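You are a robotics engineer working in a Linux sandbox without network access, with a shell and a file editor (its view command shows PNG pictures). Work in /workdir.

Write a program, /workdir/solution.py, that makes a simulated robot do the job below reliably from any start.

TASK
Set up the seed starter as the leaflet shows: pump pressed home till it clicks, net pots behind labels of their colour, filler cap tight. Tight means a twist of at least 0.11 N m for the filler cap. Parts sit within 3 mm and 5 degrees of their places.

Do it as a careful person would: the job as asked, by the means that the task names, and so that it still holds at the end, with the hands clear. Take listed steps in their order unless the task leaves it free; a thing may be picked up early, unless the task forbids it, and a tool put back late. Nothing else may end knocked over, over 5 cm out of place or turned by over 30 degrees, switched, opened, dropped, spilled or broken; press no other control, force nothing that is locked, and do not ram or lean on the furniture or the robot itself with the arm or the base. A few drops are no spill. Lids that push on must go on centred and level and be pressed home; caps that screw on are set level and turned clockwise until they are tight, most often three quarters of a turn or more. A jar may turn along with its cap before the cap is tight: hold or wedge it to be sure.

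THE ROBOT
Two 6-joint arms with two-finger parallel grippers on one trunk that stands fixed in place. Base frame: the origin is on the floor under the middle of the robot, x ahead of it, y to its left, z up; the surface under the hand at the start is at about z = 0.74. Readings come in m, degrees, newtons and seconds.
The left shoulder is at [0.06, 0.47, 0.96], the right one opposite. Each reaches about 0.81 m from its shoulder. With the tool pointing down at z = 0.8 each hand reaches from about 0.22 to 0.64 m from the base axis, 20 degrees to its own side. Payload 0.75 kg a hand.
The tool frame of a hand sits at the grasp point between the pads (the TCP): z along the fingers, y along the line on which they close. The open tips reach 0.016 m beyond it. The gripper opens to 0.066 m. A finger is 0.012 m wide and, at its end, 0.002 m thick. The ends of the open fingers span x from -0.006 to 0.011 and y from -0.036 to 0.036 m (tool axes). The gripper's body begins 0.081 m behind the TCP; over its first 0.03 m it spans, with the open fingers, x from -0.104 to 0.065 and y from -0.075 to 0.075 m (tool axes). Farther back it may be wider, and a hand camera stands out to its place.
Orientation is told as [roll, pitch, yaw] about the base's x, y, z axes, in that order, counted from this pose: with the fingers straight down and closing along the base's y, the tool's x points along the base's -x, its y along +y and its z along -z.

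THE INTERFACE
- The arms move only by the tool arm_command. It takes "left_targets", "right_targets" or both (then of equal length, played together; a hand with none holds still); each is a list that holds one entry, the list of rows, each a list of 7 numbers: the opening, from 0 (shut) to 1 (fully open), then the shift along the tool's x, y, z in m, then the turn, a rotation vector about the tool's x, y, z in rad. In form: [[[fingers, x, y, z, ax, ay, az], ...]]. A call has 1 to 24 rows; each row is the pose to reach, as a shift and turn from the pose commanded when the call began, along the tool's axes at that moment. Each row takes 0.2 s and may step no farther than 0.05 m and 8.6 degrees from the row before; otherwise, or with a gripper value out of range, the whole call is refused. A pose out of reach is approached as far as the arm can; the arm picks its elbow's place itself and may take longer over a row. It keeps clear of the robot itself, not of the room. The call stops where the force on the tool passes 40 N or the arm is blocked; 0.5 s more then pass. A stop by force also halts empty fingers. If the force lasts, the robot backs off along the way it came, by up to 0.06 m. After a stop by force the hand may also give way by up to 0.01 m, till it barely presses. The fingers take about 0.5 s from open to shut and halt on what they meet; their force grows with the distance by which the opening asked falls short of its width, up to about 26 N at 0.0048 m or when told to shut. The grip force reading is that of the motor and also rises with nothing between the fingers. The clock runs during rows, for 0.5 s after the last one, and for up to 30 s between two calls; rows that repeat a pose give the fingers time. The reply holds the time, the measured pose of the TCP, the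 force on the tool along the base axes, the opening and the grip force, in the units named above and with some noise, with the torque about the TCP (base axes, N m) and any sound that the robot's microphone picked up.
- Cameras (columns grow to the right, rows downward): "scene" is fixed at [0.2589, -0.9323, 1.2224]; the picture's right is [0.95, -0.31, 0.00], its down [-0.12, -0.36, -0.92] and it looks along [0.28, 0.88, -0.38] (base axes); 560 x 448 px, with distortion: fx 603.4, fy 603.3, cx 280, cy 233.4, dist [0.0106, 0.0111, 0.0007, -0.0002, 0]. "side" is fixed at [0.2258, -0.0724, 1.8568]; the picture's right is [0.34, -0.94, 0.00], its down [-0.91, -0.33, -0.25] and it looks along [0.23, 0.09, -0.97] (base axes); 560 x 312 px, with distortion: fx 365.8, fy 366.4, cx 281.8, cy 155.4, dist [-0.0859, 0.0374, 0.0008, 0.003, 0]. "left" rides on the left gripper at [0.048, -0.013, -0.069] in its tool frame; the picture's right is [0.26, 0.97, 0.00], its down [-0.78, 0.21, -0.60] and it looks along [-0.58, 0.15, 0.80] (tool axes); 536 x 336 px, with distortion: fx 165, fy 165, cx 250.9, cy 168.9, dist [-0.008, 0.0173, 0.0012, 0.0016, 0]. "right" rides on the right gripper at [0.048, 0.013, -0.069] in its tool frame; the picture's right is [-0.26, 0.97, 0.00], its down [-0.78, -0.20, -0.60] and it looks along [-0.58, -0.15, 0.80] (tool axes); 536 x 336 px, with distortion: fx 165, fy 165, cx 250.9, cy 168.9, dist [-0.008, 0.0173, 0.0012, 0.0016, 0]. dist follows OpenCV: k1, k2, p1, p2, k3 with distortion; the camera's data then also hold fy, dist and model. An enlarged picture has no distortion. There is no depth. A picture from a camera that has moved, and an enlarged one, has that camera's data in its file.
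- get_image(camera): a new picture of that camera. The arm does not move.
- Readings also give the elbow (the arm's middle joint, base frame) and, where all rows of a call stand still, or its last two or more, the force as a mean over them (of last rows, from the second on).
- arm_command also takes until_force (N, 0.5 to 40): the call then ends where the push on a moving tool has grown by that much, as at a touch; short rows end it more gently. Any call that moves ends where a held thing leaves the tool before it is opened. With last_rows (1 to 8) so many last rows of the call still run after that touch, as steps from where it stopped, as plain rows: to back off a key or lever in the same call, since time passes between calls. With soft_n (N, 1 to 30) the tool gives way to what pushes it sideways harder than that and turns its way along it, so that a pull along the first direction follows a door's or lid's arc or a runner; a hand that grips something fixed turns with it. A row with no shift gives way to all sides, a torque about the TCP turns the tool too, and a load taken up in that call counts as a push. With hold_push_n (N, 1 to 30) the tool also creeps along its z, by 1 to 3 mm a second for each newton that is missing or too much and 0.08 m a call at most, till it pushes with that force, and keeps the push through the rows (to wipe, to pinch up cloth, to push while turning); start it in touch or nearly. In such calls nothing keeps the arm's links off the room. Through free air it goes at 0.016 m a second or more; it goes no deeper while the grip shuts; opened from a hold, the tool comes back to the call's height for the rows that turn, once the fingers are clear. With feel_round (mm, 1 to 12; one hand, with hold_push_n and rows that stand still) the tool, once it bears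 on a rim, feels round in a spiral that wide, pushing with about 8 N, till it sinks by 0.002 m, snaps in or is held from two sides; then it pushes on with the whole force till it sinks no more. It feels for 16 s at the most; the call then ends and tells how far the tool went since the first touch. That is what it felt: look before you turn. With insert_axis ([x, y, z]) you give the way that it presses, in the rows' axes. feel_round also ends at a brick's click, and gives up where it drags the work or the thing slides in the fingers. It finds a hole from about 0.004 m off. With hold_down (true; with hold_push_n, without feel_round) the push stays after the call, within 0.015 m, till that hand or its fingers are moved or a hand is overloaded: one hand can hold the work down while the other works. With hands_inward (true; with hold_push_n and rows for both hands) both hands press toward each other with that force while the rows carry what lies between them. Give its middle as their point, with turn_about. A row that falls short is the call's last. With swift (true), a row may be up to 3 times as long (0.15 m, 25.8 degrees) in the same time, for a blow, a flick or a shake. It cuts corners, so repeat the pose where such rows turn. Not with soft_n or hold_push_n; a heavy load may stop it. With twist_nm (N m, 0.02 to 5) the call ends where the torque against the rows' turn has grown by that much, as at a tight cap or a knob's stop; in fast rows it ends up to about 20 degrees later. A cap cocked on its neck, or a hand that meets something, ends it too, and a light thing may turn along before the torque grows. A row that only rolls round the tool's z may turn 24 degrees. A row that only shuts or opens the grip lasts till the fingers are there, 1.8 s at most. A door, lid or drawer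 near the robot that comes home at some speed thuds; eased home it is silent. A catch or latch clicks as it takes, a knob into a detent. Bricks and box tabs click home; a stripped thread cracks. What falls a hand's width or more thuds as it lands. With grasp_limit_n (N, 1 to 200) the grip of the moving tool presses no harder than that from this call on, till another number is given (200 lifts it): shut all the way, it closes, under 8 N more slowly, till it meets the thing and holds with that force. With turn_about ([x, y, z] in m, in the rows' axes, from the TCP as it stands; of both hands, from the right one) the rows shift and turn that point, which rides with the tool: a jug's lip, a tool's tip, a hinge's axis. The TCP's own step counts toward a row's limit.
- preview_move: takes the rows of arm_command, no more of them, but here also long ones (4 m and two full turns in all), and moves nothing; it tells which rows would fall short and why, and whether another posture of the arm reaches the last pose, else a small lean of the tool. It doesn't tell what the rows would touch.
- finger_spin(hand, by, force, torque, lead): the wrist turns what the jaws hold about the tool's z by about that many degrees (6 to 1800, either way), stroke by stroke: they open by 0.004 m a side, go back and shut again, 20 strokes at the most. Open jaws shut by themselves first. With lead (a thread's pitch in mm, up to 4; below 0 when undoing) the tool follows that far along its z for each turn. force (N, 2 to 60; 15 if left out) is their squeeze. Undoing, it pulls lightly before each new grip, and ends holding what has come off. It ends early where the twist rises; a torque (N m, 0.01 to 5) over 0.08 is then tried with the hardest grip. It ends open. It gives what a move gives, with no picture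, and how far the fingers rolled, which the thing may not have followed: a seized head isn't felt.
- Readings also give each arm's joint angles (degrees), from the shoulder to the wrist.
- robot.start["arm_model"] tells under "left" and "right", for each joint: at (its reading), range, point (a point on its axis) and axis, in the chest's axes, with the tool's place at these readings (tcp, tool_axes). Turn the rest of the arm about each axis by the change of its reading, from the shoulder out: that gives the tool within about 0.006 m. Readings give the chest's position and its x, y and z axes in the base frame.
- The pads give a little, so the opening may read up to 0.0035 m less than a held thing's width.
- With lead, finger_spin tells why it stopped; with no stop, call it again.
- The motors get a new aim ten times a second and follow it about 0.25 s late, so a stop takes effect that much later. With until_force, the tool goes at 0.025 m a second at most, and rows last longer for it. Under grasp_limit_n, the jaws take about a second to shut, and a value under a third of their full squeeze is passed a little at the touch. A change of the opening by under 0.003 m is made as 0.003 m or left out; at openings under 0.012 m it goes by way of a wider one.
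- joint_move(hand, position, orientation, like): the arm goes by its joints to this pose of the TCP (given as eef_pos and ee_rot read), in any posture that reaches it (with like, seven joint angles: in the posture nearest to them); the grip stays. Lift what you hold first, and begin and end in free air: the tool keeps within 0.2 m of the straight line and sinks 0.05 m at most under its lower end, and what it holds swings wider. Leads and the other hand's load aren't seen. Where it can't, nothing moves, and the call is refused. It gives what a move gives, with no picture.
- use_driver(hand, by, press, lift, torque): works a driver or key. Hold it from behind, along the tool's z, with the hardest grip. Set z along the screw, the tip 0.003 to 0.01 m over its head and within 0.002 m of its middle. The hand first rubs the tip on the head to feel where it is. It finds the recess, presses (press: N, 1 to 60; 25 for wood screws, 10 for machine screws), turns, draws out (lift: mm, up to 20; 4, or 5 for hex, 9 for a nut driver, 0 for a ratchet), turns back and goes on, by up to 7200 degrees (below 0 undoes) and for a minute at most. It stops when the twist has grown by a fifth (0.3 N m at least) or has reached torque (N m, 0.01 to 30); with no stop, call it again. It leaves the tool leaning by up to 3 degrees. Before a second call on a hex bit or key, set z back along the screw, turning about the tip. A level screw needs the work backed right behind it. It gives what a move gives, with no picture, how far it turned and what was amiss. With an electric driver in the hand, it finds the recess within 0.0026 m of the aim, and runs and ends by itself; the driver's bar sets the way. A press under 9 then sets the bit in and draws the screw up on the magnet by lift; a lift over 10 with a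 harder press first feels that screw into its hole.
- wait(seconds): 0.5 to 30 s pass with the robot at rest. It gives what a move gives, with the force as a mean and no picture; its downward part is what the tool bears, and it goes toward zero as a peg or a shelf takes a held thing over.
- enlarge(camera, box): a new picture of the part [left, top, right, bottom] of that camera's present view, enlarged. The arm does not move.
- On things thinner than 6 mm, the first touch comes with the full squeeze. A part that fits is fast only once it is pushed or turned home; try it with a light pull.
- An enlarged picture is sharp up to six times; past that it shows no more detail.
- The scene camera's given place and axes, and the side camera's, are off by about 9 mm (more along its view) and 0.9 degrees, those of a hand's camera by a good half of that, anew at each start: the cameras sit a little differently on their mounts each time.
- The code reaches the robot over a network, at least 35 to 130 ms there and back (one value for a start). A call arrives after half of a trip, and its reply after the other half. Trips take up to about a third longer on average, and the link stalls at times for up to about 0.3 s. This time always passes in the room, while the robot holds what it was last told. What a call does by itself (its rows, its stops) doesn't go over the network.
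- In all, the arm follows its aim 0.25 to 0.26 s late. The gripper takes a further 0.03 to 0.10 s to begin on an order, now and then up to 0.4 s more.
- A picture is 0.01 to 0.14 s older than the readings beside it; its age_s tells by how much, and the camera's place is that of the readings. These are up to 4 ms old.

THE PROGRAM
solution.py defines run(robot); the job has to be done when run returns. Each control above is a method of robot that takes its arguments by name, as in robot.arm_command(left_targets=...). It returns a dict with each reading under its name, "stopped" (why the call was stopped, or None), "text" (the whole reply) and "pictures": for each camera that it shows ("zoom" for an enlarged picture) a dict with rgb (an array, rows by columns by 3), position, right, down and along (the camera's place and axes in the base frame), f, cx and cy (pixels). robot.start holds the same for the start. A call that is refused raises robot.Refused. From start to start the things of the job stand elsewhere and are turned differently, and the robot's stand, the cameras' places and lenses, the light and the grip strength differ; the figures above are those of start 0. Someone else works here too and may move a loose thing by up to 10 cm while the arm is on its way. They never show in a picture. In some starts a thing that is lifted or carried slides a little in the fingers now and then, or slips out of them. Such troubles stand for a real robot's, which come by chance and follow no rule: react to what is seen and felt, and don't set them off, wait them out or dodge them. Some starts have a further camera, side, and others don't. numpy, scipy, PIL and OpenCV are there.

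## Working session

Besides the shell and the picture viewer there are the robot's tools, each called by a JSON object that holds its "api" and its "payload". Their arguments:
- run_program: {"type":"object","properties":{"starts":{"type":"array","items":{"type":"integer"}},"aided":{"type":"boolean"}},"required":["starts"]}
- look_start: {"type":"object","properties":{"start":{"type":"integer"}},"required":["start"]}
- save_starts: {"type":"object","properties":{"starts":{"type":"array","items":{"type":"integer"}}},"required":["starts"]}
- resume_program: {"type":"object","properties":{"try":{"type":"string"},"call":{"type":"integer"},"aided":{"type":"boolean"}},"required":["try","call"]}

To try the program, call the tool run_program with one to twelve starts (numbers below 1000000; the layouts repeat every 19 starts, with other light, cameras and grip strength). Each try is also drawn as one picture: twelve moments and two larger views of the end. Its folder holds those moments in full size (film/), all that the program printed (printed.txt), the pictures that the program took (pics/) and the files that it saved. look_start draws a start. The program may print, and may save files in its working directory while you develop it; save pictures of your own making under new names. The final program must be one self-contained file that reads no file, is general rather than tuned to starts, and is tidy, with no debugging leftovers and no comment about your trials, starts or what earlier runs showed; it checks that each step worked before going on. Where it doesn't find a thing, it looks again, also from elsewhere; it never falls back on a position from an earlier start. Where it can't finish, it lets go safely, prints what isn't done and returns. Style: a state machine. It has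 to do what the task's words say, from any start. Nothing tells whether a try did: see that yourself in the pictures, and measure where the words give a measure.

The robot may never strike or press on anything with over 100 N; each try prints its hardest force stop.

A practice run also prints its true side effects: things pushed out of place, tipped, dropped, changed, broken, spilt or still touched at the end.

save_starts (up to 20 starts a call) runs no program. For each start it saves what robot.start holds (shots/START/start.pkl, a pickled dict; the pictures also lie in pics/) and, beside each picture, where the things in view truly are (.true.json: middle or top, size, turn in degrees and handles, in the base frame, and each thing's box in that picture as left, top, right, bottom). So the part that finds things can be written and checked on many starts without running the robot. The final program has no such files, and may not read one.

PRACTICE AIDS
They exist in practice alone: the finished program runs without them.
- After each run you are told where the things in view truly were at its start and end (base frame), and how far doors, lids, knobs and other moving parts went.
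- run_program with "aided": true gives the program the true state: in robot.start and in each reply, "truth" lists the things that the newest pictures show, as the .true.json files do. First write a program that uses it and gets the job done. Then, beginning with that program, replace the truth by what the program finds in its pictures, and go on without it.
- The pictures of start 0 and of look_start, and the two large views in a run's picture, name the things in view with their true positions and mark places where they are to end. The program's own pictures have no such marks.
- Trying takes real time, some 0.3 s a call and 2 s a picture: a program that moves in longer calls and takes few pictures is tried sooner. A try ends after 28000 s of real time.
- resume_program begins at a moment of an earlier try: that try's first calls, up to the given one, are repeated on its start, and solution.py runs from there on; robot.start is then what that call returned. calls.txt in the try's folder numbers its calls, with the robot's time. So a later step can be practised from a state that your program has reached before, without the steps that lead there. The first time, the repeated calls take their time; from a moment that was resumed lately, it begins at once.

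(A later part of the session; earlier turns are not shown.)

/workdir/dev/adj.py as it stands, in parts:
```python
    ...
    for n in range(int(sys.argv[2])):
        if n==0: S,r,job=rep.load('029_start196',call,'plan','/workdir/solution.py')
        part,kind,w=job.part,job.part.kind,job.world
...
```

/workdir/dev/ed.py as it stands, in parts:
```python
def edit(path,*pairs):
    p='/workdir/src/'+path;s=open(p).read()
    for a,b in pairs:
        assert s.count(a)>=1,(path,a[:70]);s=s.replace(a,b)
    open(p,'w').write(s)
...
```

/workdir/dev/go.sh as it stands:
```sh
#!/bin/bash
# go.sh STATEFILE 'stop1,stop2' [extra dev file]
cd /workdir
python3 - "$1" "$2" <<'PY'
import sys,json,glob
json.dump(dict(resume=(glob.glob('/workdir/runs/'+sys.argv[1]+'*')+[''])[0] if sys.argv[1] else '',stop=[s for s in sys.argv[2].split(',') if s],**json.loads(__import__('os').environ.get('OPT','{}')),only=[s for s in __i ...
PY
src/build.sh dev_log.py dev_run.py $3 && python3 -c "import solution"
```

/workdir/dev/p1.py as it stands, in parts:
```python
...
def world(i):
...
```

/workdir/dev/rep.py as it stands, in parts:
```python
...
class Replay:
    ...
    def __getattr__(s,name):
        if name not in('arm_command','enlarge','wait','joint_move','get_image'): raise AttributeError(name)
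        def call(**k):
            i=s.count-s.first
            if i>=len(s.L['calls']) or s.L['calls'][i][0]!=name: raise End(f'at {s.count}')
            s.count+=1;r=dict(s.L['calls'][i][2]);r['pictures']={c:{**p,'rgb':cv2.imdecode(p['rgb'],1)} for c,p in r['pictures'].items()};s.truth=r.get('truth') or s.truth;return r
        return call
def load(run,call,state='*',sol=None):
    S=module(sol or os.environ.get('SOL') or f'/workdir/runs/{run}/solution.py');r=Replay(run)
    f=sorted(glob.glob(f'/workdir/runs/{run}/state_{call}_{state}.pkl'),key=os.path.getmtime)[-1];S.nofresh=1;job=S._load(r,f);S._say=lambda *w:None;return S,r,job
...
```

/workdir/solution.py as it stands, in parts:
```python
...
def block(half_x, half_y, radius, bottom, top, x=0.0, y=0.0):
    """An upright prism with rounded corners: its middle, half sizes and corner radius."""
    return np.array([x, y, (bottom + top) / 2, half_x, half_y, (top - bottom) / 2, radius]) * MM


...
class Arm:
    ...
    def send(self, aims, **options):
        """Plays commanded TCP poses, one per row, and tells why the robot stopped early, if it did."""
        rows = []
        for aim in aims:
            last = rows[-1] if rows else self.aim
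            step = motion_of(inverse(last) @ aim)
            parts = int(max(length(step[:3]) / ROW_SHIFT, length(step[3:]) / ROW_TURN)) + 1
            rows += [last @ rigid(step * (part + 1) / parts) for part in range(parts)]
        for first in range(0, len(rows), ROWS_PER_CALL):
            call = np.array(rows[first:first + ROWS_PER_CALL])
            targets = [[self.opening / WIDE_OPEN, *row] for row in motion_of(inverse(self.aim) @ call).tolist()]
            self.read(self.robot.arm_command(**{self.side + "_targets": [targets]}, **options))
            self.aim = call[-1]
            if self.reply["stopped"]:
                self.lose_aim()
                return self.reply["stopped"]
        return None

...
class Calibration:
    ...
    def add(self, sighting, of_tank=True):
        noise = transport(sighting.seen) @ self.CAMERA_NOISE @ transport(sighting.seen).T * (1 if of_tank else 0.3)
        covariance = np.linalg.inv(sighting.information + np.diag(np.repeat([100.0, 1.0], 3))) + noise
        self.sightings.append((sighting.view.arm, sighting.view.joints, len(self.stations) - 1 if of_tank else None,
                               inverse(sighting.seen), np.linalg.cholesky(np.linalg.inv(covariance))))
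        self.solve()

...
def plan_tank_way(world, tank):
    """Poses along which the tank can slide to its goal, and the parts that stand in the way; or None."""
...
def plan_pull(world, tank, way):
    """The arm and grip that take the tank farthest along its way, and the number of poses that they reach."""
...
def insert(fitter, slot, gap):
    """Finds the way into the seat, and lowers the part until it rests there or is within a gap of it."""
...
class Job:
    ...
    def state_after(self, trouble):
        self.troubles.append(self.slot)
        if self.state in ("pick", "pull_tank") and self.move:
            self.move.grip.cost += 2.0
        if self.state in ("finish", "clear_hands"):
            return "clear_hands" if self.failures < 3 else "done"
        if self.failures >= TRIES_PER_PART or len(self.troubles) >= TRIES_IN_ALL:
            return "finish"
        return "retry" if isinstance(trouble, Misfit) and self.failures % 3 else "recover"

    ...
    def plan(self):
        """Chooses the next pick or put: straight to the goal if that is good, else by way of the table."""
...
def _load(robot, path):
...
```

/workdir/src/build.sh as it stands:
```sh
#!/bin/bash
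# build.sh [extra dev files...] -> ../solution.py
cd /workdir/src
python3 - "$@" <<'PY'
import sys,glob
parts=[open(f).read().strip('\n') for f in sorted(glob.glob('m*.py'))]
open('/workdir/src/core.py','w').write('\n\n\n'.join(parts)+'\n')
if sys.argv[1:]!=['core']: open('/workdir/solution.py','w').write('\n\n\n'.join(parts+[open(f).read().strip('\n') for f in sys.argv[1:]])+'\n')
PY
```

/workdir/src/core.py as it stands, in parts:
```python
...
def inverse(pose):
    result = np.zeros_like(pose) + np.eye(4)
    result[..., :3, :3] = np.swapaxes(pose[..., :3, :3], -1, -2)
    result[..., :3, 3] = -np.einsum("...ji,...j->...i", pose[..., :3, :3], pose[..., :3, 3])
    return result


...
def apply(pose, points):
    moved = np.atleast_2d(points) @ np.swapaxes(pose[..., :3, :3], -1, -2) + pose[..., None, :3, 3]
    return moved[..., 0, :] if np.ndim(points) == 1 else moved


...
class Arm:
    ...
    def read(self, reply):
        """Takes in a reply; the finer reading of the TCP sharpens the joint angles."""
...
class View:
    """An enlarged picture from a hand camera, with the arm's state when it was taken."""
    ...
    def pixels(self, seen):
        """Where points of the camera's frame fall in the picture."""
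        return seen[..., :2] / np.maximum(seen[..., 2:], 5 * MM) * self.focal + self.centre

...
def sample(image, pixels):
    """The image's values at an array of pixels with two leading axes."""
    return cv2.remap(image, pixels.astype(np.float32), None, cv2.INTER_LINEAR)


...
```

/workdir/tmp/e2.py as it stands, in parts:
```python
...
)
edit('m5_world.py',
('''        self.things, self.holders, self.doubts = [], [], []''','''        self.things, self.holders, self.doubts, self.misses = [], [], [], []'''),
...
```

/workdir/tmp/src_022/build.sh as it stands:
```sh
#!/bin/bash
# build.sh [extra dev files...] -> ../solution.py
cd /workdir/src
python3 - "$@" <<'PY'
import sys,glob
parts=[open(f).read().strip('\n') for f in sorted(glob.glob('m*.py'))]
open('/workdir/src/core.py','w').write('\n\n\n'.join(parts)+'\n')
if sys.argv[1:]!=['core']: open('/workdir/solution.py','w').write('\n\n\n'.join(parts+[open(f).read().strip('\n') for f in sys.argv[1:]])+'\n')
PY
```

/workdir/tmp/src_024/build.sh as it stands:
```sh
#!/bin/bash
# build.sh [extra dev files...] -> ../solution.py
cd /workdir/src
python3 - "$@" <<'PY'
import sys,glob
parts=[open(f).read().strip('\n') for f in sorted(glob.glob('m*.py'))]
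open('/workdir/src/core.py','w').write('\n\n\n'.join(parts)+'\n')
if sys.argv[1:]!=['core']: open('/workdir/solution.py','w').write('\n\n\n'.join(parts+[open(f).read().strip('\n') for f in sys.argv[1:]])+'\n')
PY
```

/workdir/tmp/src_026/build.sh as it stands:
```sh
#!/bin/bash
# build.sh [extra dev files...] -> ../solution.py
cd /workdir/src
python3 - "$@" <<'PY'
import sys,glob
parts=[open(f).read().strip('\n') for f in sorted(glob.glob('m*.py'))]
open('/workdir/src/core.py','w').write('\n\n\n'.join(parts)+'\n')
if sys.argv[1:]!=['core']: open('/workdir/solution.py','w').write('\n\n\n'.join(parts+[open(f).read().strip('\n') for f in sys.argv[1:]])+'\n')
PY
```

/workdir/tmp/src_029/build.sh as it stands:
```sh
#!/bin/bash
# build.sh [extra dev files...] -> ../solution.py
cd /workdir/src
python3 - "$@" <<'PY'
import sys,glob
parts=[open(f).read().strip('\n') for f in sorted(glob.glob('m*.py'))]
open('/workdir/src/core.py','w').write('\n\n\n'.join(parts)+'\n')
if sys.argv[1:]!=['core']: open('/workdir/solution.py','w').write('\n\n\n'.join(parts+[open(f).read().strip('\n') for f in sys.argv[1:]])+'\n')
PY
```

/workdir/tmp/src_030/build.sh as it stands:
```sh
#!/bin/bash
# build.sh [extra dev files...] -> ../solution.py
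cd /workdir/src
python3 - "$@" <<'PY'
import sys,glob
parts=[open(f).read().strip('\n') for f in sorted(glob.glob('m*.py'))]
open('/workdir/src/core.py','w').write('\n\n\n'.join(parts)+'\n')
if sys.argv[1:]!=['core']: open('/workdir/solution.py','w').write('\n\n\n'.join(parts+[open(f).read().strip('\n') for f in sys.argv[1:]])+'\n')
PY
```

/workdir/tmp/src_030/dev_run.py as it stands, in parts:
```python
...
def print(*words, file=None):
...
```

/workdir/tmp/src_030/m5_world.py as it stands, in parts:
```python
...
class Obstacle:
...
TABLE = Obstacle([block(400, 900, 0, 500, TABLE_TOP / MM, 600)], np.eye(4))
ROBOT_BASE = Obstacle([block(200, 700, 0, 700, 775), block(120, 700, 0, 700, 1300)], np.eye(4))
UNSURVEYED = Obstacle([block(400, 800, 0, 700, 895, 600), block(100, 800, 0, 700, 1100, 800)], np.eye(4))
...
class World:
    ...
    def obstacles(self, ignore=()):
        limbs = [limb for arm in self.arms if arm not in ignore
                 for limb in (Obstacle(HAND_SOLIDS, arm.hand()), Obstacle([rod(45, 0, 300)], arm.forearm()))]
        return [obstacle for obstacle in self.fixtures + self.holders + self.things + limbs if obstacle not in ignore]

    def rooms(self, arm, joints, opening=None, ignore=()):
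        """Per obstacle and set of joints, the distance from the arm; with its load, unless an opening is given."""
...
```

```bash
cd /workdir; cat src/ma*.py src/m8*.py
```

```text
# ------------------------------------------------------------------------------- looking

REST_POSTURE = np.array([0, -25, 105, 0, 85, 0]) * DEG
CORNERS = np.array([(1, 1), (-1, -1), (1, -1), (-1, 1)])
SURVEY_POINTS = [(0.28, 0.36), (0.41, 0.36), (0.54, 0.36), (0.67, 0.36),
                 (0.67, 0.1), (0.54, 0.1), (0.41, 0.1), (0.28, 0.1)]


def give_way(world, arm):
    """Takes the other arm to its rest, so that this one has the table to itself."""
    for other in world.arms:
        if other is not arm and np.abs(other.joints - REST_POSTURE).max() > 10 * DEG:
            world.travel(other, REST_POSTURE)


def nearest_arm(world, point):
    return min(world.arms, key=lambda arm: length(arm.shoulder[:3, 3] - point) + bool(arm.held))


def look_at(world, arm, point, distances, field, earlier=(), toward=UP, weight=1.0):
    """A picture of a point, from about a given direction and unlike earlier ones; None if there is no way."""
    give_way(world, arm)
    joints, ways = viewpoints(arm, point, distances)
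    cost = strain(joints) + weight * np.arccos(np.clip(ways @ toward, -1, 1))
    unlike = [length(joints - view.joints) for view in earlier if view.arm is arm]
    cost += -2 * np.minimum(np.min(unlike, 0), 1.5) if unlike else 0.3 * journey(arm, joints)
    return snap(arm, point, field) if visit(world, arm, joints, cost) else None


def survey(world, toward=UP):
    """Overlapping pictures of the whole table."""
    views = []
    for arm in world.arms:
        give_way(world, arm)
        for x, y in SURVEY_POINTS:
            point = np.array([x, np.copysign(y, arm.shoulder[Y, 3]), TABLE_TOP])
            joints, ways = viewpoints(arm, point, [0.33, 0.38])
            cost = (strain(joints) + 4 * np.arccos(np.clip(ways @ toward, -1, 1)) + 0.5 * journey(arm, joints)
                    + 4 * arm.camera(joints)[:, X, X] ** 2)
            if visit(world, arm, joints, cost):
                views.append(snap(arm, point, 0.3))
    return views


def sight(world, view, thing, covariance, radius=0.0, pose=None):
    """The best fit of a part within a radius of where it is expected."""
    tracer = Tracer(view, thing.kind.mesh, world.others(thing))
    expected = inverse(view.pose) @ (thing.pose if pose is None else pose)
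    starts = [expected] + [tracer.search(expected, radius * part) for part in (0.4, 1.0) if radius]
    return max((tracer.fit(start, expected, covariance) for start in starts), key=lambda sighting: sighting.merit)


def best_of_lookalikes(world, view, thing, sighting):
    """A sighting, or that of a pose which looks much the same if it fits clearly better."""
    poses = [sighting.pose @ change for change in thing.kind.lookalikes]
    near = partial(spread, level=4 * MM, height=2 * MM, lean=3 * DEG, yaw=3 * DEG)
    rivals = [sight(world, view, thing, near(pose, apply(pose, thing.kind.mesh.centre)), 5 * MM, pose)
              for pose in poses if not world.phantom(thing.kind, pose)]
    return max([sighting, *rivals], key=lambda each: each.merit + 11 * (each is sighting))


def sight_resting(world, view, thing):
    """The best fit of a loose part near where it is believed to be; one that lies may have tipped to another rest."""
    kind, heading = thing.kind, np.arctan2(thing.pose[Y, Z], thing.pose[X, Z])
    lies = thing.points[:, Z].min() < MAT_TOP + 4 * MM and lean_of(thing.pose) > 45 * DEG
    tipped = [world.settled(kind, planar(*thing.centre[:2], MAT_TOP, heading) @ rest) for rest in kind.rests
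              if lies and 6 * DEG < abs(lean_of(rest) - lean_of(thing.pose)) < 25 * DEG]
    sightings = [sight(world, view, thing, resting_spread(world, kind, pose), 10 * MM, pose)
                 for pose in [thing.pose, *tipped]]
    return best_of_lookalikes(world, view, thing, max(sightings, key=lambda sighting: sighting.merit))


def sight_in_all(world, views, thing, pose, covariance, radius, margin=0.0):
    """A part's pose from several pictures in turn; None unless most of them show it."""
    shown = 0
    for view in views:
        drift = spread(pose, apply(pose, thing.kind.mesh.centre), 0.5 * MM, 0.5 * MM, 0.2 * DEG, 0.2 * DEG)
        sighting = sight(world, view, thing, covariance + drift, 2 * MM if shown else radius, pose)
        if credible(sighting, thing.kind) and sighting.match > thing.kind.least_match + margin:
            pose, shown = sighting.pose, shown + 1
            covariance = np.linalg.inv(np.linalg.inv(covariance + drift) + 0.5 * sighting.information)
    return pose if shown > len(views) / 2 else None


def close_up(arm, thing):
    return snap(arm, thing.centre, 2 * thing.kind.mesh.radius + 30 * MM)


def measure_grasp(world, arm, closely=False):
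    """Finds in pictures how the part sits in the fingers; tells whether it was seen there.

    Behind another part or before one of its own colour, a faint outline where it is expected has to do.
    """
    thing, faint = arm.held, None
    views = [close_up(arm, thing)]
    if closely and thing.kind.mesh.radius > 50 * MM:
        views.append(snap(arm, thing.pose[:3, 3] + 10 * MM * UP, 70 * MM))
    for looseness, swings in ((1.0, [0]), (3.0, [0, 15, -15, 30, -30, 50, -50, 70, -70, 90, -90])):
        play = np.array([2 * MM * looseness, 0.6 * MM, 2 * MM * looseness, 1.2 * DEG, 3 * DEG * looseness, 1.2 * DEG])
        holds = [about(Y, swing * DEG) @ arm.hold @ slip for swing in swings for slip in [np.eye(4), *thing.kind.slips]]
        spreads = [transport(hold) @ np.diag(play ** 2) @ transport(hold).T for hold in holds]
        sightings = [sight(world, views[0], thing, covariance, 5 * MM * looseness, arm.hand() @ hold)
                     for hold, covariance in zip(holds, spreads)]
        best = int(np.argmax([sighting.merit + 5 * (sighting is sightings[0]) for sighting in sightings]))
        if credible(sightings[best], thing.kind):
            pose = sight_in_all(world, views, thing, sightings[best].pose, spreads[best], 0) if views[1:] else None
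            thing.pose = sightings[best].pose if pose is None else pose
            arm.grasp = replace(arm.grasp, pose=inverse(thing.pose) @ arm.hand())
            return True
        faint = faint or sightings[0]
    moved = length(apply(faint.pose, thing.kind.mesh.centre) - thing.centre)
    return faint.match > 0.6 * thing.kind.least_match and moved < 3 * MM


def look_around(world, point, count, field, farther=0.0):
    """Pictures of a point from several sides."""
    views, distances = [], np.array([0.9 * field + 0.06, 1.1 * field + 0.08]) + farther
    for _ in range(count):
        view = look_at(world, nearest_arm(world, point), point, distances, field, views, weight=3.0)
        views += [view] if view else []
    return views


def look_over(world, tank):
    """Pictures of the tank from its four corners, slanted so as to see under the hood."""
    point, ways = tank.centre + 50 * MM * UP, unit(np.c_[CORNERS * 0.6, np.ones(4)]) @ tank.pose[:3, :3].T
    views = [look_at(world, nearest_arm(world, point + way), point, [0.26, 0.32], 0.22, toward=way, weight=4.0)
             for way in ways[np.argsort(ways[:, Y])]]
    return [view for view in views if view]


def hunt(world, kind, tank):
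    """Looks closely on and around the tank for a part that the surveys have not shown."""
    bearers = [tank, *tank.riders]
    views = look_around(world, tank.centre, 4, 0.22)
    chart = Chart(world, views, bearers)
    found = chart.find(kind, 1, 0.12, chart.guesses_on(kind, bearers), 13 * MM)
    for aside in CORNERS * [0.12, 0.08]:
        if not found:
            views += look_around(world, apply(tank.pose, np.r_[aside, 0]), 2, 0.26)
            chart = Chart(world, views)
            found = chart.find(kind, 1, 0.08, chart.guesses(kind, 14, kind.rests + kind.props))
    return found[0] if found else None


def label_hues(world, view, tank):
    """For each label along the tank's x axis, how its colour differs from that of the wall above and below it."""
    def chroma(place, heights):
        points = apply(tank.pose, grid(place * HOLE_PITCH + np.arange(-18, 19, 3), [-64.5], heights) * MM)
        hidden = [thing.kind.mesh.hides((inverse(thing.pose) @ view.pose)[:3, 3], apply(inverse(thing.pose), points))
                  for thing in world.things]
        pixels = view.pixels(apply(inverse(view.pose), points))[None]
        weights = sample(view.clear, pixels)[0] * ~np.any(hidden, 0)
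        return weights @ sample(view.chroma(), pixels)[0] / (weights.sum() + 5)

    return np.array([chroma(place, np.arange(20, 43, 2)) - chroma(place, [6, 9, 53, 56]) for place in (-1, 0, 1)])


def label_order(hues):
    """The order of the pots' colours that suits the labels' hues clearly better than any other, or None."""
    scores = {order: np.sum(hues * unit(np.array([COLOURS[colour][:2] for colour in order])))
              for order in permutations(POT_COLOURS)}
    best, second = sorted(scores, key=scores.get, reverse=True)[:2]
    return best if scores[best] > scores[second] + 0.15 else None
# ------------------------------------------------------------------------- finding parts

LEAST_TINT = 0.37


class Chart:
    """What a set of views shows on level slices over the table, apart from things that are known."""

    def __init__(self, world, views, but=()):
        self.world, self.views, self.doubts = world, views, []
        self.unexplained = [view.clear * cv2.warpPerspective(np.float32(world.table), view.homography(TABLE_TOP),
                                                             view.clear.shape[::-1]) for view in views]
        for view, unexplained in zip(views, self.unexplained):
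            for mesh, seen in view.load:
                view.paint(unexplained, mesh, seen, 0)
        self.explain([thing for thing in world.things if thing not in but and not world.holder(thing)])

    def explain(self, things):
        for view, unexplained in zip(self.views, self.unexplained):
            camera = inverse(view.pose)
            for thing in things:
                view.paint(unexplained, thing.kind.mesh, camera @ thing.pose, 0)

    def share(self, colours, *heights):
        """For each cell of the slices at some heights, the share of the views that see one of the colours there."""
        votes = np.zeros(CELLS.shape[:2] + (2,), np.float32)
        for view, unexplained in zip(self.views, self.unexplained):
            ballot = np.dstack([view.shows(colours) * unexplained, unexplained])
            for height in heights:
                votes += cv2.warpPerspective(ballot, np.linalg.inv(view.homography(height)), CELLS.shape[1::-1])
        return votes[..., 0] / (votes[..., 1] + 0.15 * len(heights) ** 2)

    def patches(self, colours, height, area):
        """The cells of each patch of the colours that is larger than an area."""
        mask = cv2.morphologyEx(np.uint8(self.share(colours, height) > 0.6), cv2.MORPH_OPEN, np.ones((5, 5)))
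        labels = cv2.connectedComponents(mask)[1]
        areas = np.bincount(labels.ravel()) * CELL ** 2
        return [CELLS[labels == label] for label in np.flatnonzero(areas > area) if label]

    def guesses(self, kind, count, rests=()):
        """For the places where the colours best suit a kind, the poses in which it might rest there."""
        if not self.views:
            return
        poses, scores = [], []
        for rest in rests or kind.rests:
            height = apply(rest, kind.mesh.centre)[Z]
            slices = TABLE_TOP + 5 * MM + height * np.array([1.0] if height < 40 * MM else [0.6, 1.1, 1.6])
            likeness = self.share(kind.colours, *slices)
            if len(kind.colours) > 1:
                likeness *= cv2.dilate(self.share(kind.colours[:1], *slices), np.ones((17, 17)))
            span = np.arange(-int(kind.mesh.radius / CELL) - 6, int(kind.mesh.radius / CELL) + 7) * CELL
            for pose in about(Z, kind.yaws(rest)) @ rest:
                distance = Obstacle(kind.solids, pose).distance(grid(span, span, [height])).reshape(len(span), -1)
                inside, around = distance < 0, (distance > 5 * MM) & (distance < 12 * MM)
                poses.append(pose)
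                scores.append(cv2.filter2D(likeness, -1, inside / inside.sum() - 0.6 * around / around.sum(),
                                           borderType=cv2.BORDER_CONSTANT))
        best = np.max(scores, 0) * self.world.table
        for _ in range(count):
            row, column = np.unravel_index(best.argmax(), best.shape)
            if best[row, column] < 0.22:
                return
            near = np.s_[max(row - 5, 0):row + 6, max(column - 5, 0):column + 6]
            places = [CELLS[near].reshape(-1, 3)[score[near].argmax()] for score in scores]
            floor = (0.88 if kind.mesh.radius > 0.08 else 0.4) * best[row, column]
            yield [self.world.settled(kind, shift(place + MAT_TOP * UP) @ pose)
                   for place, pose, score in zip(places, poses, scores) if score[near].max() > floor]
            best[length(CELLS - CELLS[row, column]) < max(22 * MM, 0.5 * kind.mesh.radius)] = 0

    def best_views(self, kind, pose):
        """The views that show a part in this pose, the one that shows it best first."""
        points = apply(pose, kind.points[::len(kind.points) // 40 + 1])
        worth = []
        for view, unexplained in zip(self.views, self.unexplained):
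            seen = apply(inverse(view.pose), points)
            middle = unit(seen.mean(0))
            share = sample(unexplained, view.pixels(seen)[None]).mean()
            worth.append(share ** 3 * np.sqrt(view.focal / length(seen).mean() * max(middle[Z], 0)) * (share > 0.35))
        return [self.views[index] for index in np.argsort(worth)[::-1] if worth[index] > 0]

    def confirm(self, kind, poses, radius):
        """Tries poses near one place against the edges; gives the best one's sightings in up to three views."""
        tracers = [Tracer(view, kind.mesh, self.world.things) for view in self.best_views(kind, poses[0])[:3]]
        if not tracers:
            return []
        step = radius / 4.5
        offsets = grid(*[np.arange(-4, 5) * step] * 2, [0.0])
        scores = np.zeros((len(poses), len(offsets)))
        for tracer in tracers[:2]:
            camera = inverse(tracer.view.pose)
            blur = 0.8 * step * tracer.scale(camera @ poses[0])
            scores += [np.prod(tracer.scan(camera @ pose, offsets @ camera[:3, :3].T, blur), 0) for pose in poses]
        finalists = []
        for index in np.argsort(-scores.max(1)):
            pose = shift(offsets[scores[index].argmax()]) @ poses[index]
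            turns = [length(pose_change(other, pose)[3:])
                     for other in finalists if abs(other[Z, Z] - pose[Z, Z]) < 0.15]
            if len(turns) < 3 and min(turns, default=np.pi) > 5 * MM / kind.mesh.radius * len(turns):
                finalists.append(pose)
        fits = [self.refine(kind, tracers, pose) for pose in finalists if not self.world.phantom(kind, pose)]
        return max(fits, key=lambda sightings: sum(max(each.merit, -20) - lean_of(each.pose) for each in sightings),
                   default=[])

    def refine(self, kind, tracers, pose):
        """Fits a resting part to one view after the other."""
        covariance, sightings = resting_spread(self.world, kind, pose), []
        for tracer in tracers:
            expected = inverse(tracer.view.pose) @ pose
            drift = spread(pose, apply(pose, kind.mesh.centre), MM, MM, 0.3 * DEG, 0.3 * DEG) * bool(sightings)
            sightings.append(tracer.fit(expected, expected, covariance + drift, (5, 3, 2, 2)))
            pose = sightings[-1].pose if sightings[-1].match > kind.least_match else pose
            covariance = np.linalg.inv(np.linalg.inv(covariance + drift) + sightings[-1].information * 0.5)
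        return sightings

    def guesses_on(self, kind, bearers):
        """For places all over the first of the bearers, the poses in which a part might rest on them."""
        ground = partial(cell_values, self.world.ground(CELLS, bearers))
        for place in apply(bearers[0].pose, grid(np.arange(-110, 111, 22), np.arange(-55, 56, 22), [0.0]) * MM):
            poses = [planar(*place[:2], 0.0, yaw) @ rest for rest in kind.rests for yaw in kind.yaws(rest)]
            if kind.props:
                yield [settle(kind, pose, ground, np.arange(-24, 25, 4) * DEG) for pose in poses]
            else:
                for height in np.unique(ground(place + grid(*[[-0.008, 0.008]] * 2, [0.0])).round(3)):
                    yield [raised(pose, height) for pose in poses]

    def find(self, kind, count, margin, guesses, radius=9 * MM):
        """Up to that many parts of a kind that are not yet known, the surest first.

        A part has to match by a margin better than its kind must; what matches less is added to the chart's doubts.
        """
        candidates, sure = [], []
        for poses in guesses:
            if len(sure) >= count:
                break
            if any(other.distance(apply(poses[0], kind.mesh.centre)[None])[0] < 10 * MM for other in sure):
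                continue
            sightings = self.confirm(kind, poses, radius)
            if sightings and sightings[0].share > 0.35 and tint(sightings[0], kind) > LEAST_TINT:
                match = np.average([each.match for each in sightings], weights=[each.share ** 2 for each in sightings])
                shown = sightings[:1] + [each for each in sightings if each.match > kind.least_match]
                match = min(match, sightings[0].match + 0.1) * min(1, sightings[0].share + 0.35)
                candidates.append((match, Thing(kind, shown[-1].pose)))
                sure = self.apart(candidates, kind.least_match + 0.25)
        found = self.apart(candidates, kind.least_match + margin)[:count]
        self.doubts += self.apart(candidates, 0.25)[len(found):count + 1] if len(found) < count else []
        return found

    def apart(self, candidates, least):
        """The things that match better than `least`, the best first, without those that run into others."""
        kept = []
        for match, thing in sorted(candidates, key=lambda candidate: -candidate[0]):
            others = self.world.things + kept
            if (match > least and not self.world.phantom(thing.kind, thing.pose)
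                    and all(length(other.centre - thing.centre) > 15 * MM for other in others)
                    and all(other.distance(thing.points).min() > -5 * MM for other in others + [self.world.leaflet])):
                kept.append(thing)
        return kept


def credible(sighting, kind):
    return sighting.match > kind.least_match and sighting.share > 0.2 and tint(sighting, kind) > LEAST_TINT


def tint(sighting, kind):
    """The share of a sighted part that has the colours of its kind."""
    view = sighting.view
    mask = view.paint(np.zeros_like(view.clear), kind.mesh, sighting.seen, 1) * view.clear
    return (view.shows(kind.colours) * mask).sum() / (mask.sum() + 1)


def resting_spread(world, kind, pose):
    """How uncertain the pose of a part is that rests about there; across the mat's edge it may lean."""
    centre = apply(pose, kind.mesh.centre)
    if world.mat is None:
        return spread(pose, centre, 15 * MM, 12 * MM, 3 * DEG, 8 * DEG)
    if world.rests_level(kind, pose) and apply(pose, kind.points)[:, Z].min() < MAT_TOP + 4 * MM:
        return spread(pose, centre, 6 * MM, 0.7 * MM, 0.8 * DEG, 10 * DEG)
    return spread(pose, centre, 6 * MM, 4 * MM, 5 * DEG, 10 * DEG)


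def find_mat(chart):
    """The mat as an obstacle, or None if what is seen of it is too small."""
    patches = chart.patches(["mat"], MAT_TOP, 0.004)
    if not patches:
        return None
    (x, y), sides, angle = cv2.minAreaRect(np.float32(np.vstack(patches)[:, :2] / MM))
    if min(sides) < 250 or max(sides) < 650:
        return None
    return Obstacle([block(sides[0] / 2, sides[1] / 2, 0, 700, MAT_TOP / MM)], planar(x * MM, y * MM, 0, angle * DEG))


def find_leaflet(chart, mat):
    """The leaflet behind the mat, as a leaning wall to keep clear of."""
    behind, middle = apply(mat.pose, block_points(mat.solids, 0.1))[:, X].max(), mat.pose[Y, 3]
    patches = [cells for cells in chart.patches(["pale"], TABLE_TOP, 0.0015)
               if cells[:, X].max() > CELLS[-3, 0, X] and abs(cells[:, Y].mean() - middle) < 0.35]
    cells = np.vstack(patches or [grid([behind + 20 * MM], [middle - 0.3, middle + 0.3], [0.0])])
    cells = cells[cells[:, X] > behind + 15 * MM]
    right, left = np.percentile(cells[:, Y], [2, 98])
    foot = shift([cells[:, X].min(), (left + right) / 2, TABLE_TOP])
    return Obstacle([block(100, max((left - right) / 2 / MM, 210) + 10, 0, 0, 330, 100)], foot @ about(Y, 12 * DEG))


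def find_table(chart, leaflet):
    """The cells of the table on which a part may stand."""
    cells = np.vstack(chart.patches(["wood", "mat"], TABLE_TOP, 0.01))
    table = np.zeros(CELLS.shape[:2], np.uint8)
    cv2.fillConvexPoly(table, cv2.convexHull(np.int32(np.round((cells - CELLS[0, 0]) / CELL))[:, 1::-1].copy()), 1)
    return (cv2.erode(table, np.ones((11, 11))) > 0) & (leaflet.distance(CELLS + TABLE_TOP * UP) > 2 * MM)


def find_fixtures(world, views):
    """Takes note of where the mat, the leaflet and the table's edges are."""
    world.table = np.ones_like(world.table)
    chart = Chart(world, views)
    mat = find_mat(chart)
    if mat is None:
        raise Trouble("the mat was not found")
    world.mat, world.leaflet = mat, find_leaflet(chart, mat)
    world.table, world.fixtures = find_table(chart, world.leaflet), [TABLE, ROBOT_BASE, mat, world.leaflet]


def sight_tank(view, tank, pose, occluders, sure, searches):
    """Fits the tank near a pose, trying wider and wider unless sure of it; None if it is not there.

    The more searches it takes, the less has to be seen of it.
    """
    least_match, least_share = np.interp(searches, [1, 4], [0.8, 0.6]), np.interp(searches, [1, 2], [0.3, 0.2])
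    tracer, camera = Tracer(view, TANK.mesh, occluders, thing=tank), inverse(view.pose)
    covariance = spread(pose, view.pose[:3, 3], 0.02, 0.02, 3 * DEG, 8 * DEG)
    for radius, turns in [(6 * MM, [0]), (25 * MM, [0, -6, 6])] + [(50 * MM, range(-24, 25, 6))] * (not sure):
        starts = [tracer.search(camera @ pose @ about(Z, turn * DEG), radius, np.linspace(-0.4, 0.4, 3) * radius)
                  for turn in turns]
        starts.sort(key=lambda start: -tracer.scan(start, np.zeros((1, 3)), 4.0, 150)[0][0])
        best = max((tracer.fit(tracer.search(start, radius / 3, np.linspace(-0.3, 0.3, 5) * radius), start, covariance,
                               (12, 8, 5, 3, 2, 2)) for start in starts[:3]), key=lambda sighting: sighting.merit)
        if best.match > least_match and best.share > least_share:
            return best
    return None
```

```bash
cd /workdir/dev; cat > beam.py <<'E'
import rep,sys,glob,os,numpy as np,cv2
rows=[]
for run in sys.argv[1:]:
    st=sorted((int(os.path.basename(f).split('_')[1]),os.path.basename(f)) for f in glob.glob(f'/workdir/runs/{run}/state_*'))
    c,name=st[-1]
    S,r,job=rep.load(run,c)
    arms={a.side:a for a in job.arms};last={}
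    acc=np.zeros((200,300));cnt=acc.copy();n=0
    xs=np.linspace(0,.3,300);zs=np.linspace(.9,.7,200)
    X,Z=np.meshgrid(xs,zs)
    for nm,k,reply,*_ in r.L['calls']:
        if nm!='enlarge':
            last=reply;continue
        a=arms[k['camera']]
        a.reply=last if a.side+'_eef_pos' in last else a.reply
        if a.side+'_eef_pos' not in last: continue
        try: a.note(last)
        except Exception: pass
        q=last[a.side+'_joint angles']
        a.joints=np.radians(np.delete(q,2)) if not isinstance(type(a).__dict__.get('joints'),property) else None
        p=reply['pictures']['zoom'];v=S.View(a,{**p,'rgb':cv2.imdecode(p['rgb'],1)})
        T=v.pose;cx,cy,cz=T[:3,3]
        th=np.radians(np.linspace(-80,10,901))
        ys=cy+np.linspace(-.2,.2,81);ys=ys[abs(ys)<.35]
        if not len(ys): continue
        P=np.stack(np.broadcast_arrays(cx+.28*np.sin(th)[:,None],ys[None],cz-.28*np.cos(th)[:,None]),-1)
        seen=S.apply(S.inverse(T),P);px=v.pixels(seen)
        w=S.sample(v.clear,px)*(seen[...,2]>.02)
        g=np.log(S.sample(v.image,px).mean(-1)+8)
        d=np.abs(g[4:]-g[:-4]);w=w[4:]*w[:-4]>.99
        d=np.where(w,d,np.nan)
        ok=w.sum(1)>12
        prof=np.zeros(len(d));prof[ok]=np.nanpercentile(d[ok],35,axis=1)
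        a_=np.arctan2(X-cx,cz-Z)
        acc+=np.interp(a_,th[2:-2],np.minimum(prof,.25));cnt+=np.interp(a_,th[2:-2],ok*1.);n+=1
    im=acc/(cnt+8)
    top=im[:140];i=np.unravel_index(top.argmax(),top.shape)
    print(run,n,'top edge',round(xs[i[1]],3),round(zs[i[0]],3),'foot x',round(xs[im[160].argmax()],3))
    rows.append(cv2.resize((255*im/im.max()).astype(np.uint8),None,fx=2,fy=2))
cv2.imwrite('/workdir/tmp/x.png',np.vstack([np.hstack(rows[i:i+2]) for i in range(0,len(rows),2)]))
E
sed -n 75,130p ../src/m4_arm.py
```

```text
        self.robot, self.side = robot, side
        self.signs = np.array([-1, 1, 1, -1, 1, -1]) if side == "left" else np.ones(6)
        self.shoulder = shift(np.add(robot.start["chest position"], robot.start["arm_model"][side]["point"][1]))
        self.errors, self.colour_cast = np.zeros(15), np.zeros(2)
        self.opening = WIDE_OPEN
        self.held, self.grasp = None, None
        self.bias, self.sounds = np.zeros(6), ""
        self.read(robot.start)
        picture = robot.start["pictures"][side]
        self.nominal_mount = inverse(self.hand()) @ camera_pose(picture)
        self.lens = np.array(picture["rgb"].shape[1::-1]), picture["f"], np.array([picture["cx"], picture["cy"]])
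        self.lose_aim()

    def read(self, reply):
        """Takes in a reply; the finer reading of the TCP sharpens the joint angles."""
        self.reply, self.restless = reply, True
        self.sounds += str(reply.get("heard", ""))
        self.width = reply[self.side + "_gripper_width"]
        joints = np.delete(reply[self.side + "_joint angles"], 2) * DEG * self.signs
        roll, pitch, yaw = np.array(reply[self.side + "_ee_rot"]) * DEG
        self.tcp = (shift(reply[self.side + "_eef_pos"]) @ about(Z, yaw) @ about(Y, pitch) @ about(X, roll)
                    @ TOOL_DOWN)
        weights = np.repeat([6.0, 0.85], 3)
        slopes = jacobian(joints, np.eye(4)) * weights[:, None]
        miss = pose_change(self.shoulder @ link_frames(joints)[-1], self.tcp) * weights
        self.joints = joints + np.linalg.solve(slopes.T @ slopes + np.eye(6), slopes.T @ miss)
        if self.held:
            self.held.pose = self.hand() @ self.hold

    @property
    def hold(self):
        """The pose, in the hand's frame, of the part that it holds."""
        return inverse(self.grasp.pose)

    def base(self, errors=None):
        return shift((self.errors if errors is None else errors)[..., 12:]) @ self.shoulder

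    def hand(self, joints=None, errors=None):
        joints = self.joints if joints is None else joints
        errors = self.errors if errors is None else errors
        return self.base(errors) @ link_frames(joints + errors[..., :6])[-1] @ TCP_TO_TIPS

    def forearm(self, joints=None):
        return self.base() @ link_frames(self.joints if joints is None else joints)[2]

    def mount(self, errors=None):
        return self.nominal_mount @ rigid((self.errors if errors is None else errors)[..., 6:12])

    def camera(self, joints=None):
        return self.hand(joints) @ self.mount()

    def solve(self, hand):
        return joints_for(inverse(self.base()) @ hand @ inverse(TCP_TO_TIPS)) - self.errors[:6]

    def lead(self, joints, way, push=np.zeros(6)):
        """How far the command must lead joints that move that way, for the hand to exert a push."""
```

```bash
cd /workdir/dev; python3 - <<'E'
s=open('beam.py').read()
a=s.index("        a.reply=last if");b=s.index("        p=reply['pictures']")
s=s[:a]+"        if a.side+'_eef_pos' not in last: continue\n        a.held=None;a.read(last)\n"+s[b:]
open('beam.py','w').write(s)
E
./L beam.py 029_start190 029_start194 029_start196 029_start200 028_start173 028_start180
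```

```text
029_start190 186 top edge 0.181 0.836 foot x 0.003
029_start194 182 top edge 0.177 0.834 foot x 0.027
029_start196 210 top edge 0.18 0.774 foot x 0.024
029_start200 190 top edge 0.172 0.835 foot x 0.165
028_start173 456 top edge 0.178 0.832 foot x 0.048
028_start180 410 top edge 0.175 0.835 foot x 0.123
```

View /workdir/tmp/x.png

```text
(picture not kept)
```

```bash
cd /workdir
python3 - <<'E'
import sys;sys.path.insert(0,'/workdir/dev')
from ed import *
edit('m5_world.py',("ROBOT_BASE = Obstacle([block(200, 700, 0, 700, 775), block(120, 700, 0, 700, 1300)], np.eye(4))",
"ROBOT_BASE = Obstacle([block(182, 700, 0, 700, 837), block(120, 700, 0, 700, 1300)], np.eye(4))"))
E
dev/go.sh '' '' >/dev/null
cat > dev/beamplan.py <<'E'
import rep,sys,glob,os,numpy as np,time
t0=time.time()
for run in sys.argv[1:]:
    st=sorted((int(os.path.basename(f).split('_')[1]),os.path.basename(f).split('_',2)[2][:-4]) for f in glob.glob(f'/workdir/runs/{run}/state_*'))
    S,r,job=rep.load(run,st[3][0],st[3][1],'/workdir/solution.py')
    new=S.ROBOT_BASE.solids;old=[S.block(200,700,0,700,775),S.block(120,700,0,700,1300)]
    out=[]
    for c,name in st:
        if name not in('plan','pull_tank'): continue
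        res=[]
        for sol in (old,new):
            S.ROBOT_BASE.solids=sol
            job=S._load(r,f'/workdir/runs/{run}/state_{c}_{name}.pkl')
            try:
                if name=='plan': job.plan();res.append(round(float(job.move.cost),1))
                else:
                    w=S.plan_tank_way(job.world,job.tank);m,n=S.plan_pull(job.world,job.tank,w[0]);res.append(round(float(m.cost),1))
            except Exception as e: res.append(np.inf)
        if abs(res[0]-res[1])>.3: out.append((c,name,job.part and job.part.kind.name,*res))
    # least real room of the arms to the beam during the run
    job=S._load(r,f'/workdir/runs/{run}/state_{st[-1][0]}_{st[-1][1]}.pkl');least=(1,0)
    for i,(nm,k,reply,*_) in enumerate(r.L['calls']):
        if nm=='arm_command':
            for a in job.arms:
                if a.side+'_targets' in k:
                    a.held=None;a.read(reply)
                    obs=job.world.obstacles((a,));d=job.world.rooms(a,a.joints,a.width)[obs.index(S.ROBOT_BASE)]
                    least=min(least,(float(d),i))
    print(run,out,'least room %.0f at %d'%(least[0]*1000,least[1]),'%.0fs'%(time.time()-t0),flush=True)
E
cd dev; ./L beamplan.py 029_start190 029_start191 029_start194 029_start195 029_start196 029_start197 029_start200 029_start204
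```

```text
029_start190 [] least room 12 at 167 43s
029_start191 [] least room 25 at 133 77s
029_start194 [] least room 5 at 953 115s
029_start195 [] least room 18 at 166 144s
029_start196 [] least room -2 at 210 183s
029_start197 [] least room 28 at 177 219s
029_start200 [] least room 17 at 184 272s
029_start204 [] least room 16 at 404 300s
```

```bash
cd /workdir; dev/go.sh '' '' >/dev/null; cd dev; ./L smoke.py a 029_start196 2>&1 | tail -15
```

```text
196 903 next_part lamp hood was recover now finish
029_start196 168 states 119s
```

```bash
cd /workdir; src/build.sh; python3 -c "import solution"; awk 'length>120' solution.py | wc -l; wc -l solution.py; python3 -m pyflakes solution.py 2>&1 | head; python3 - <<'E'
import re,ast
s=open('/workdir/solution.py').read()
t=ast.parse(s)
names=set()
for n in ast.walk(t):
    if isinstance(n,(ast.FunctionDef,ast.ClassDef)): names.add(n.name)
for n in t.body:
    if isinstance(n,ast.Assign):
        for x in ast.walk(n):
            if isinstance(x,ast.Name) and isinstance(x.ctx,ast.Store): names.add(x.id)
    if isinstance(n,(ast.Import,ast.ImportFrom)):
        for a in n.names: names.add(a.asname or a.name)
print([n for n in names if len(re.findall(r'\b'+n+r'\b',s))<2])
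E
cp solution.py tmp/solution_033.py; rm -rf tmp/src_033; cp -r src tmp/src_033
```

```text
0
2584 solution.py
python3.13: No module named pyflakes
['__post_init__']
```

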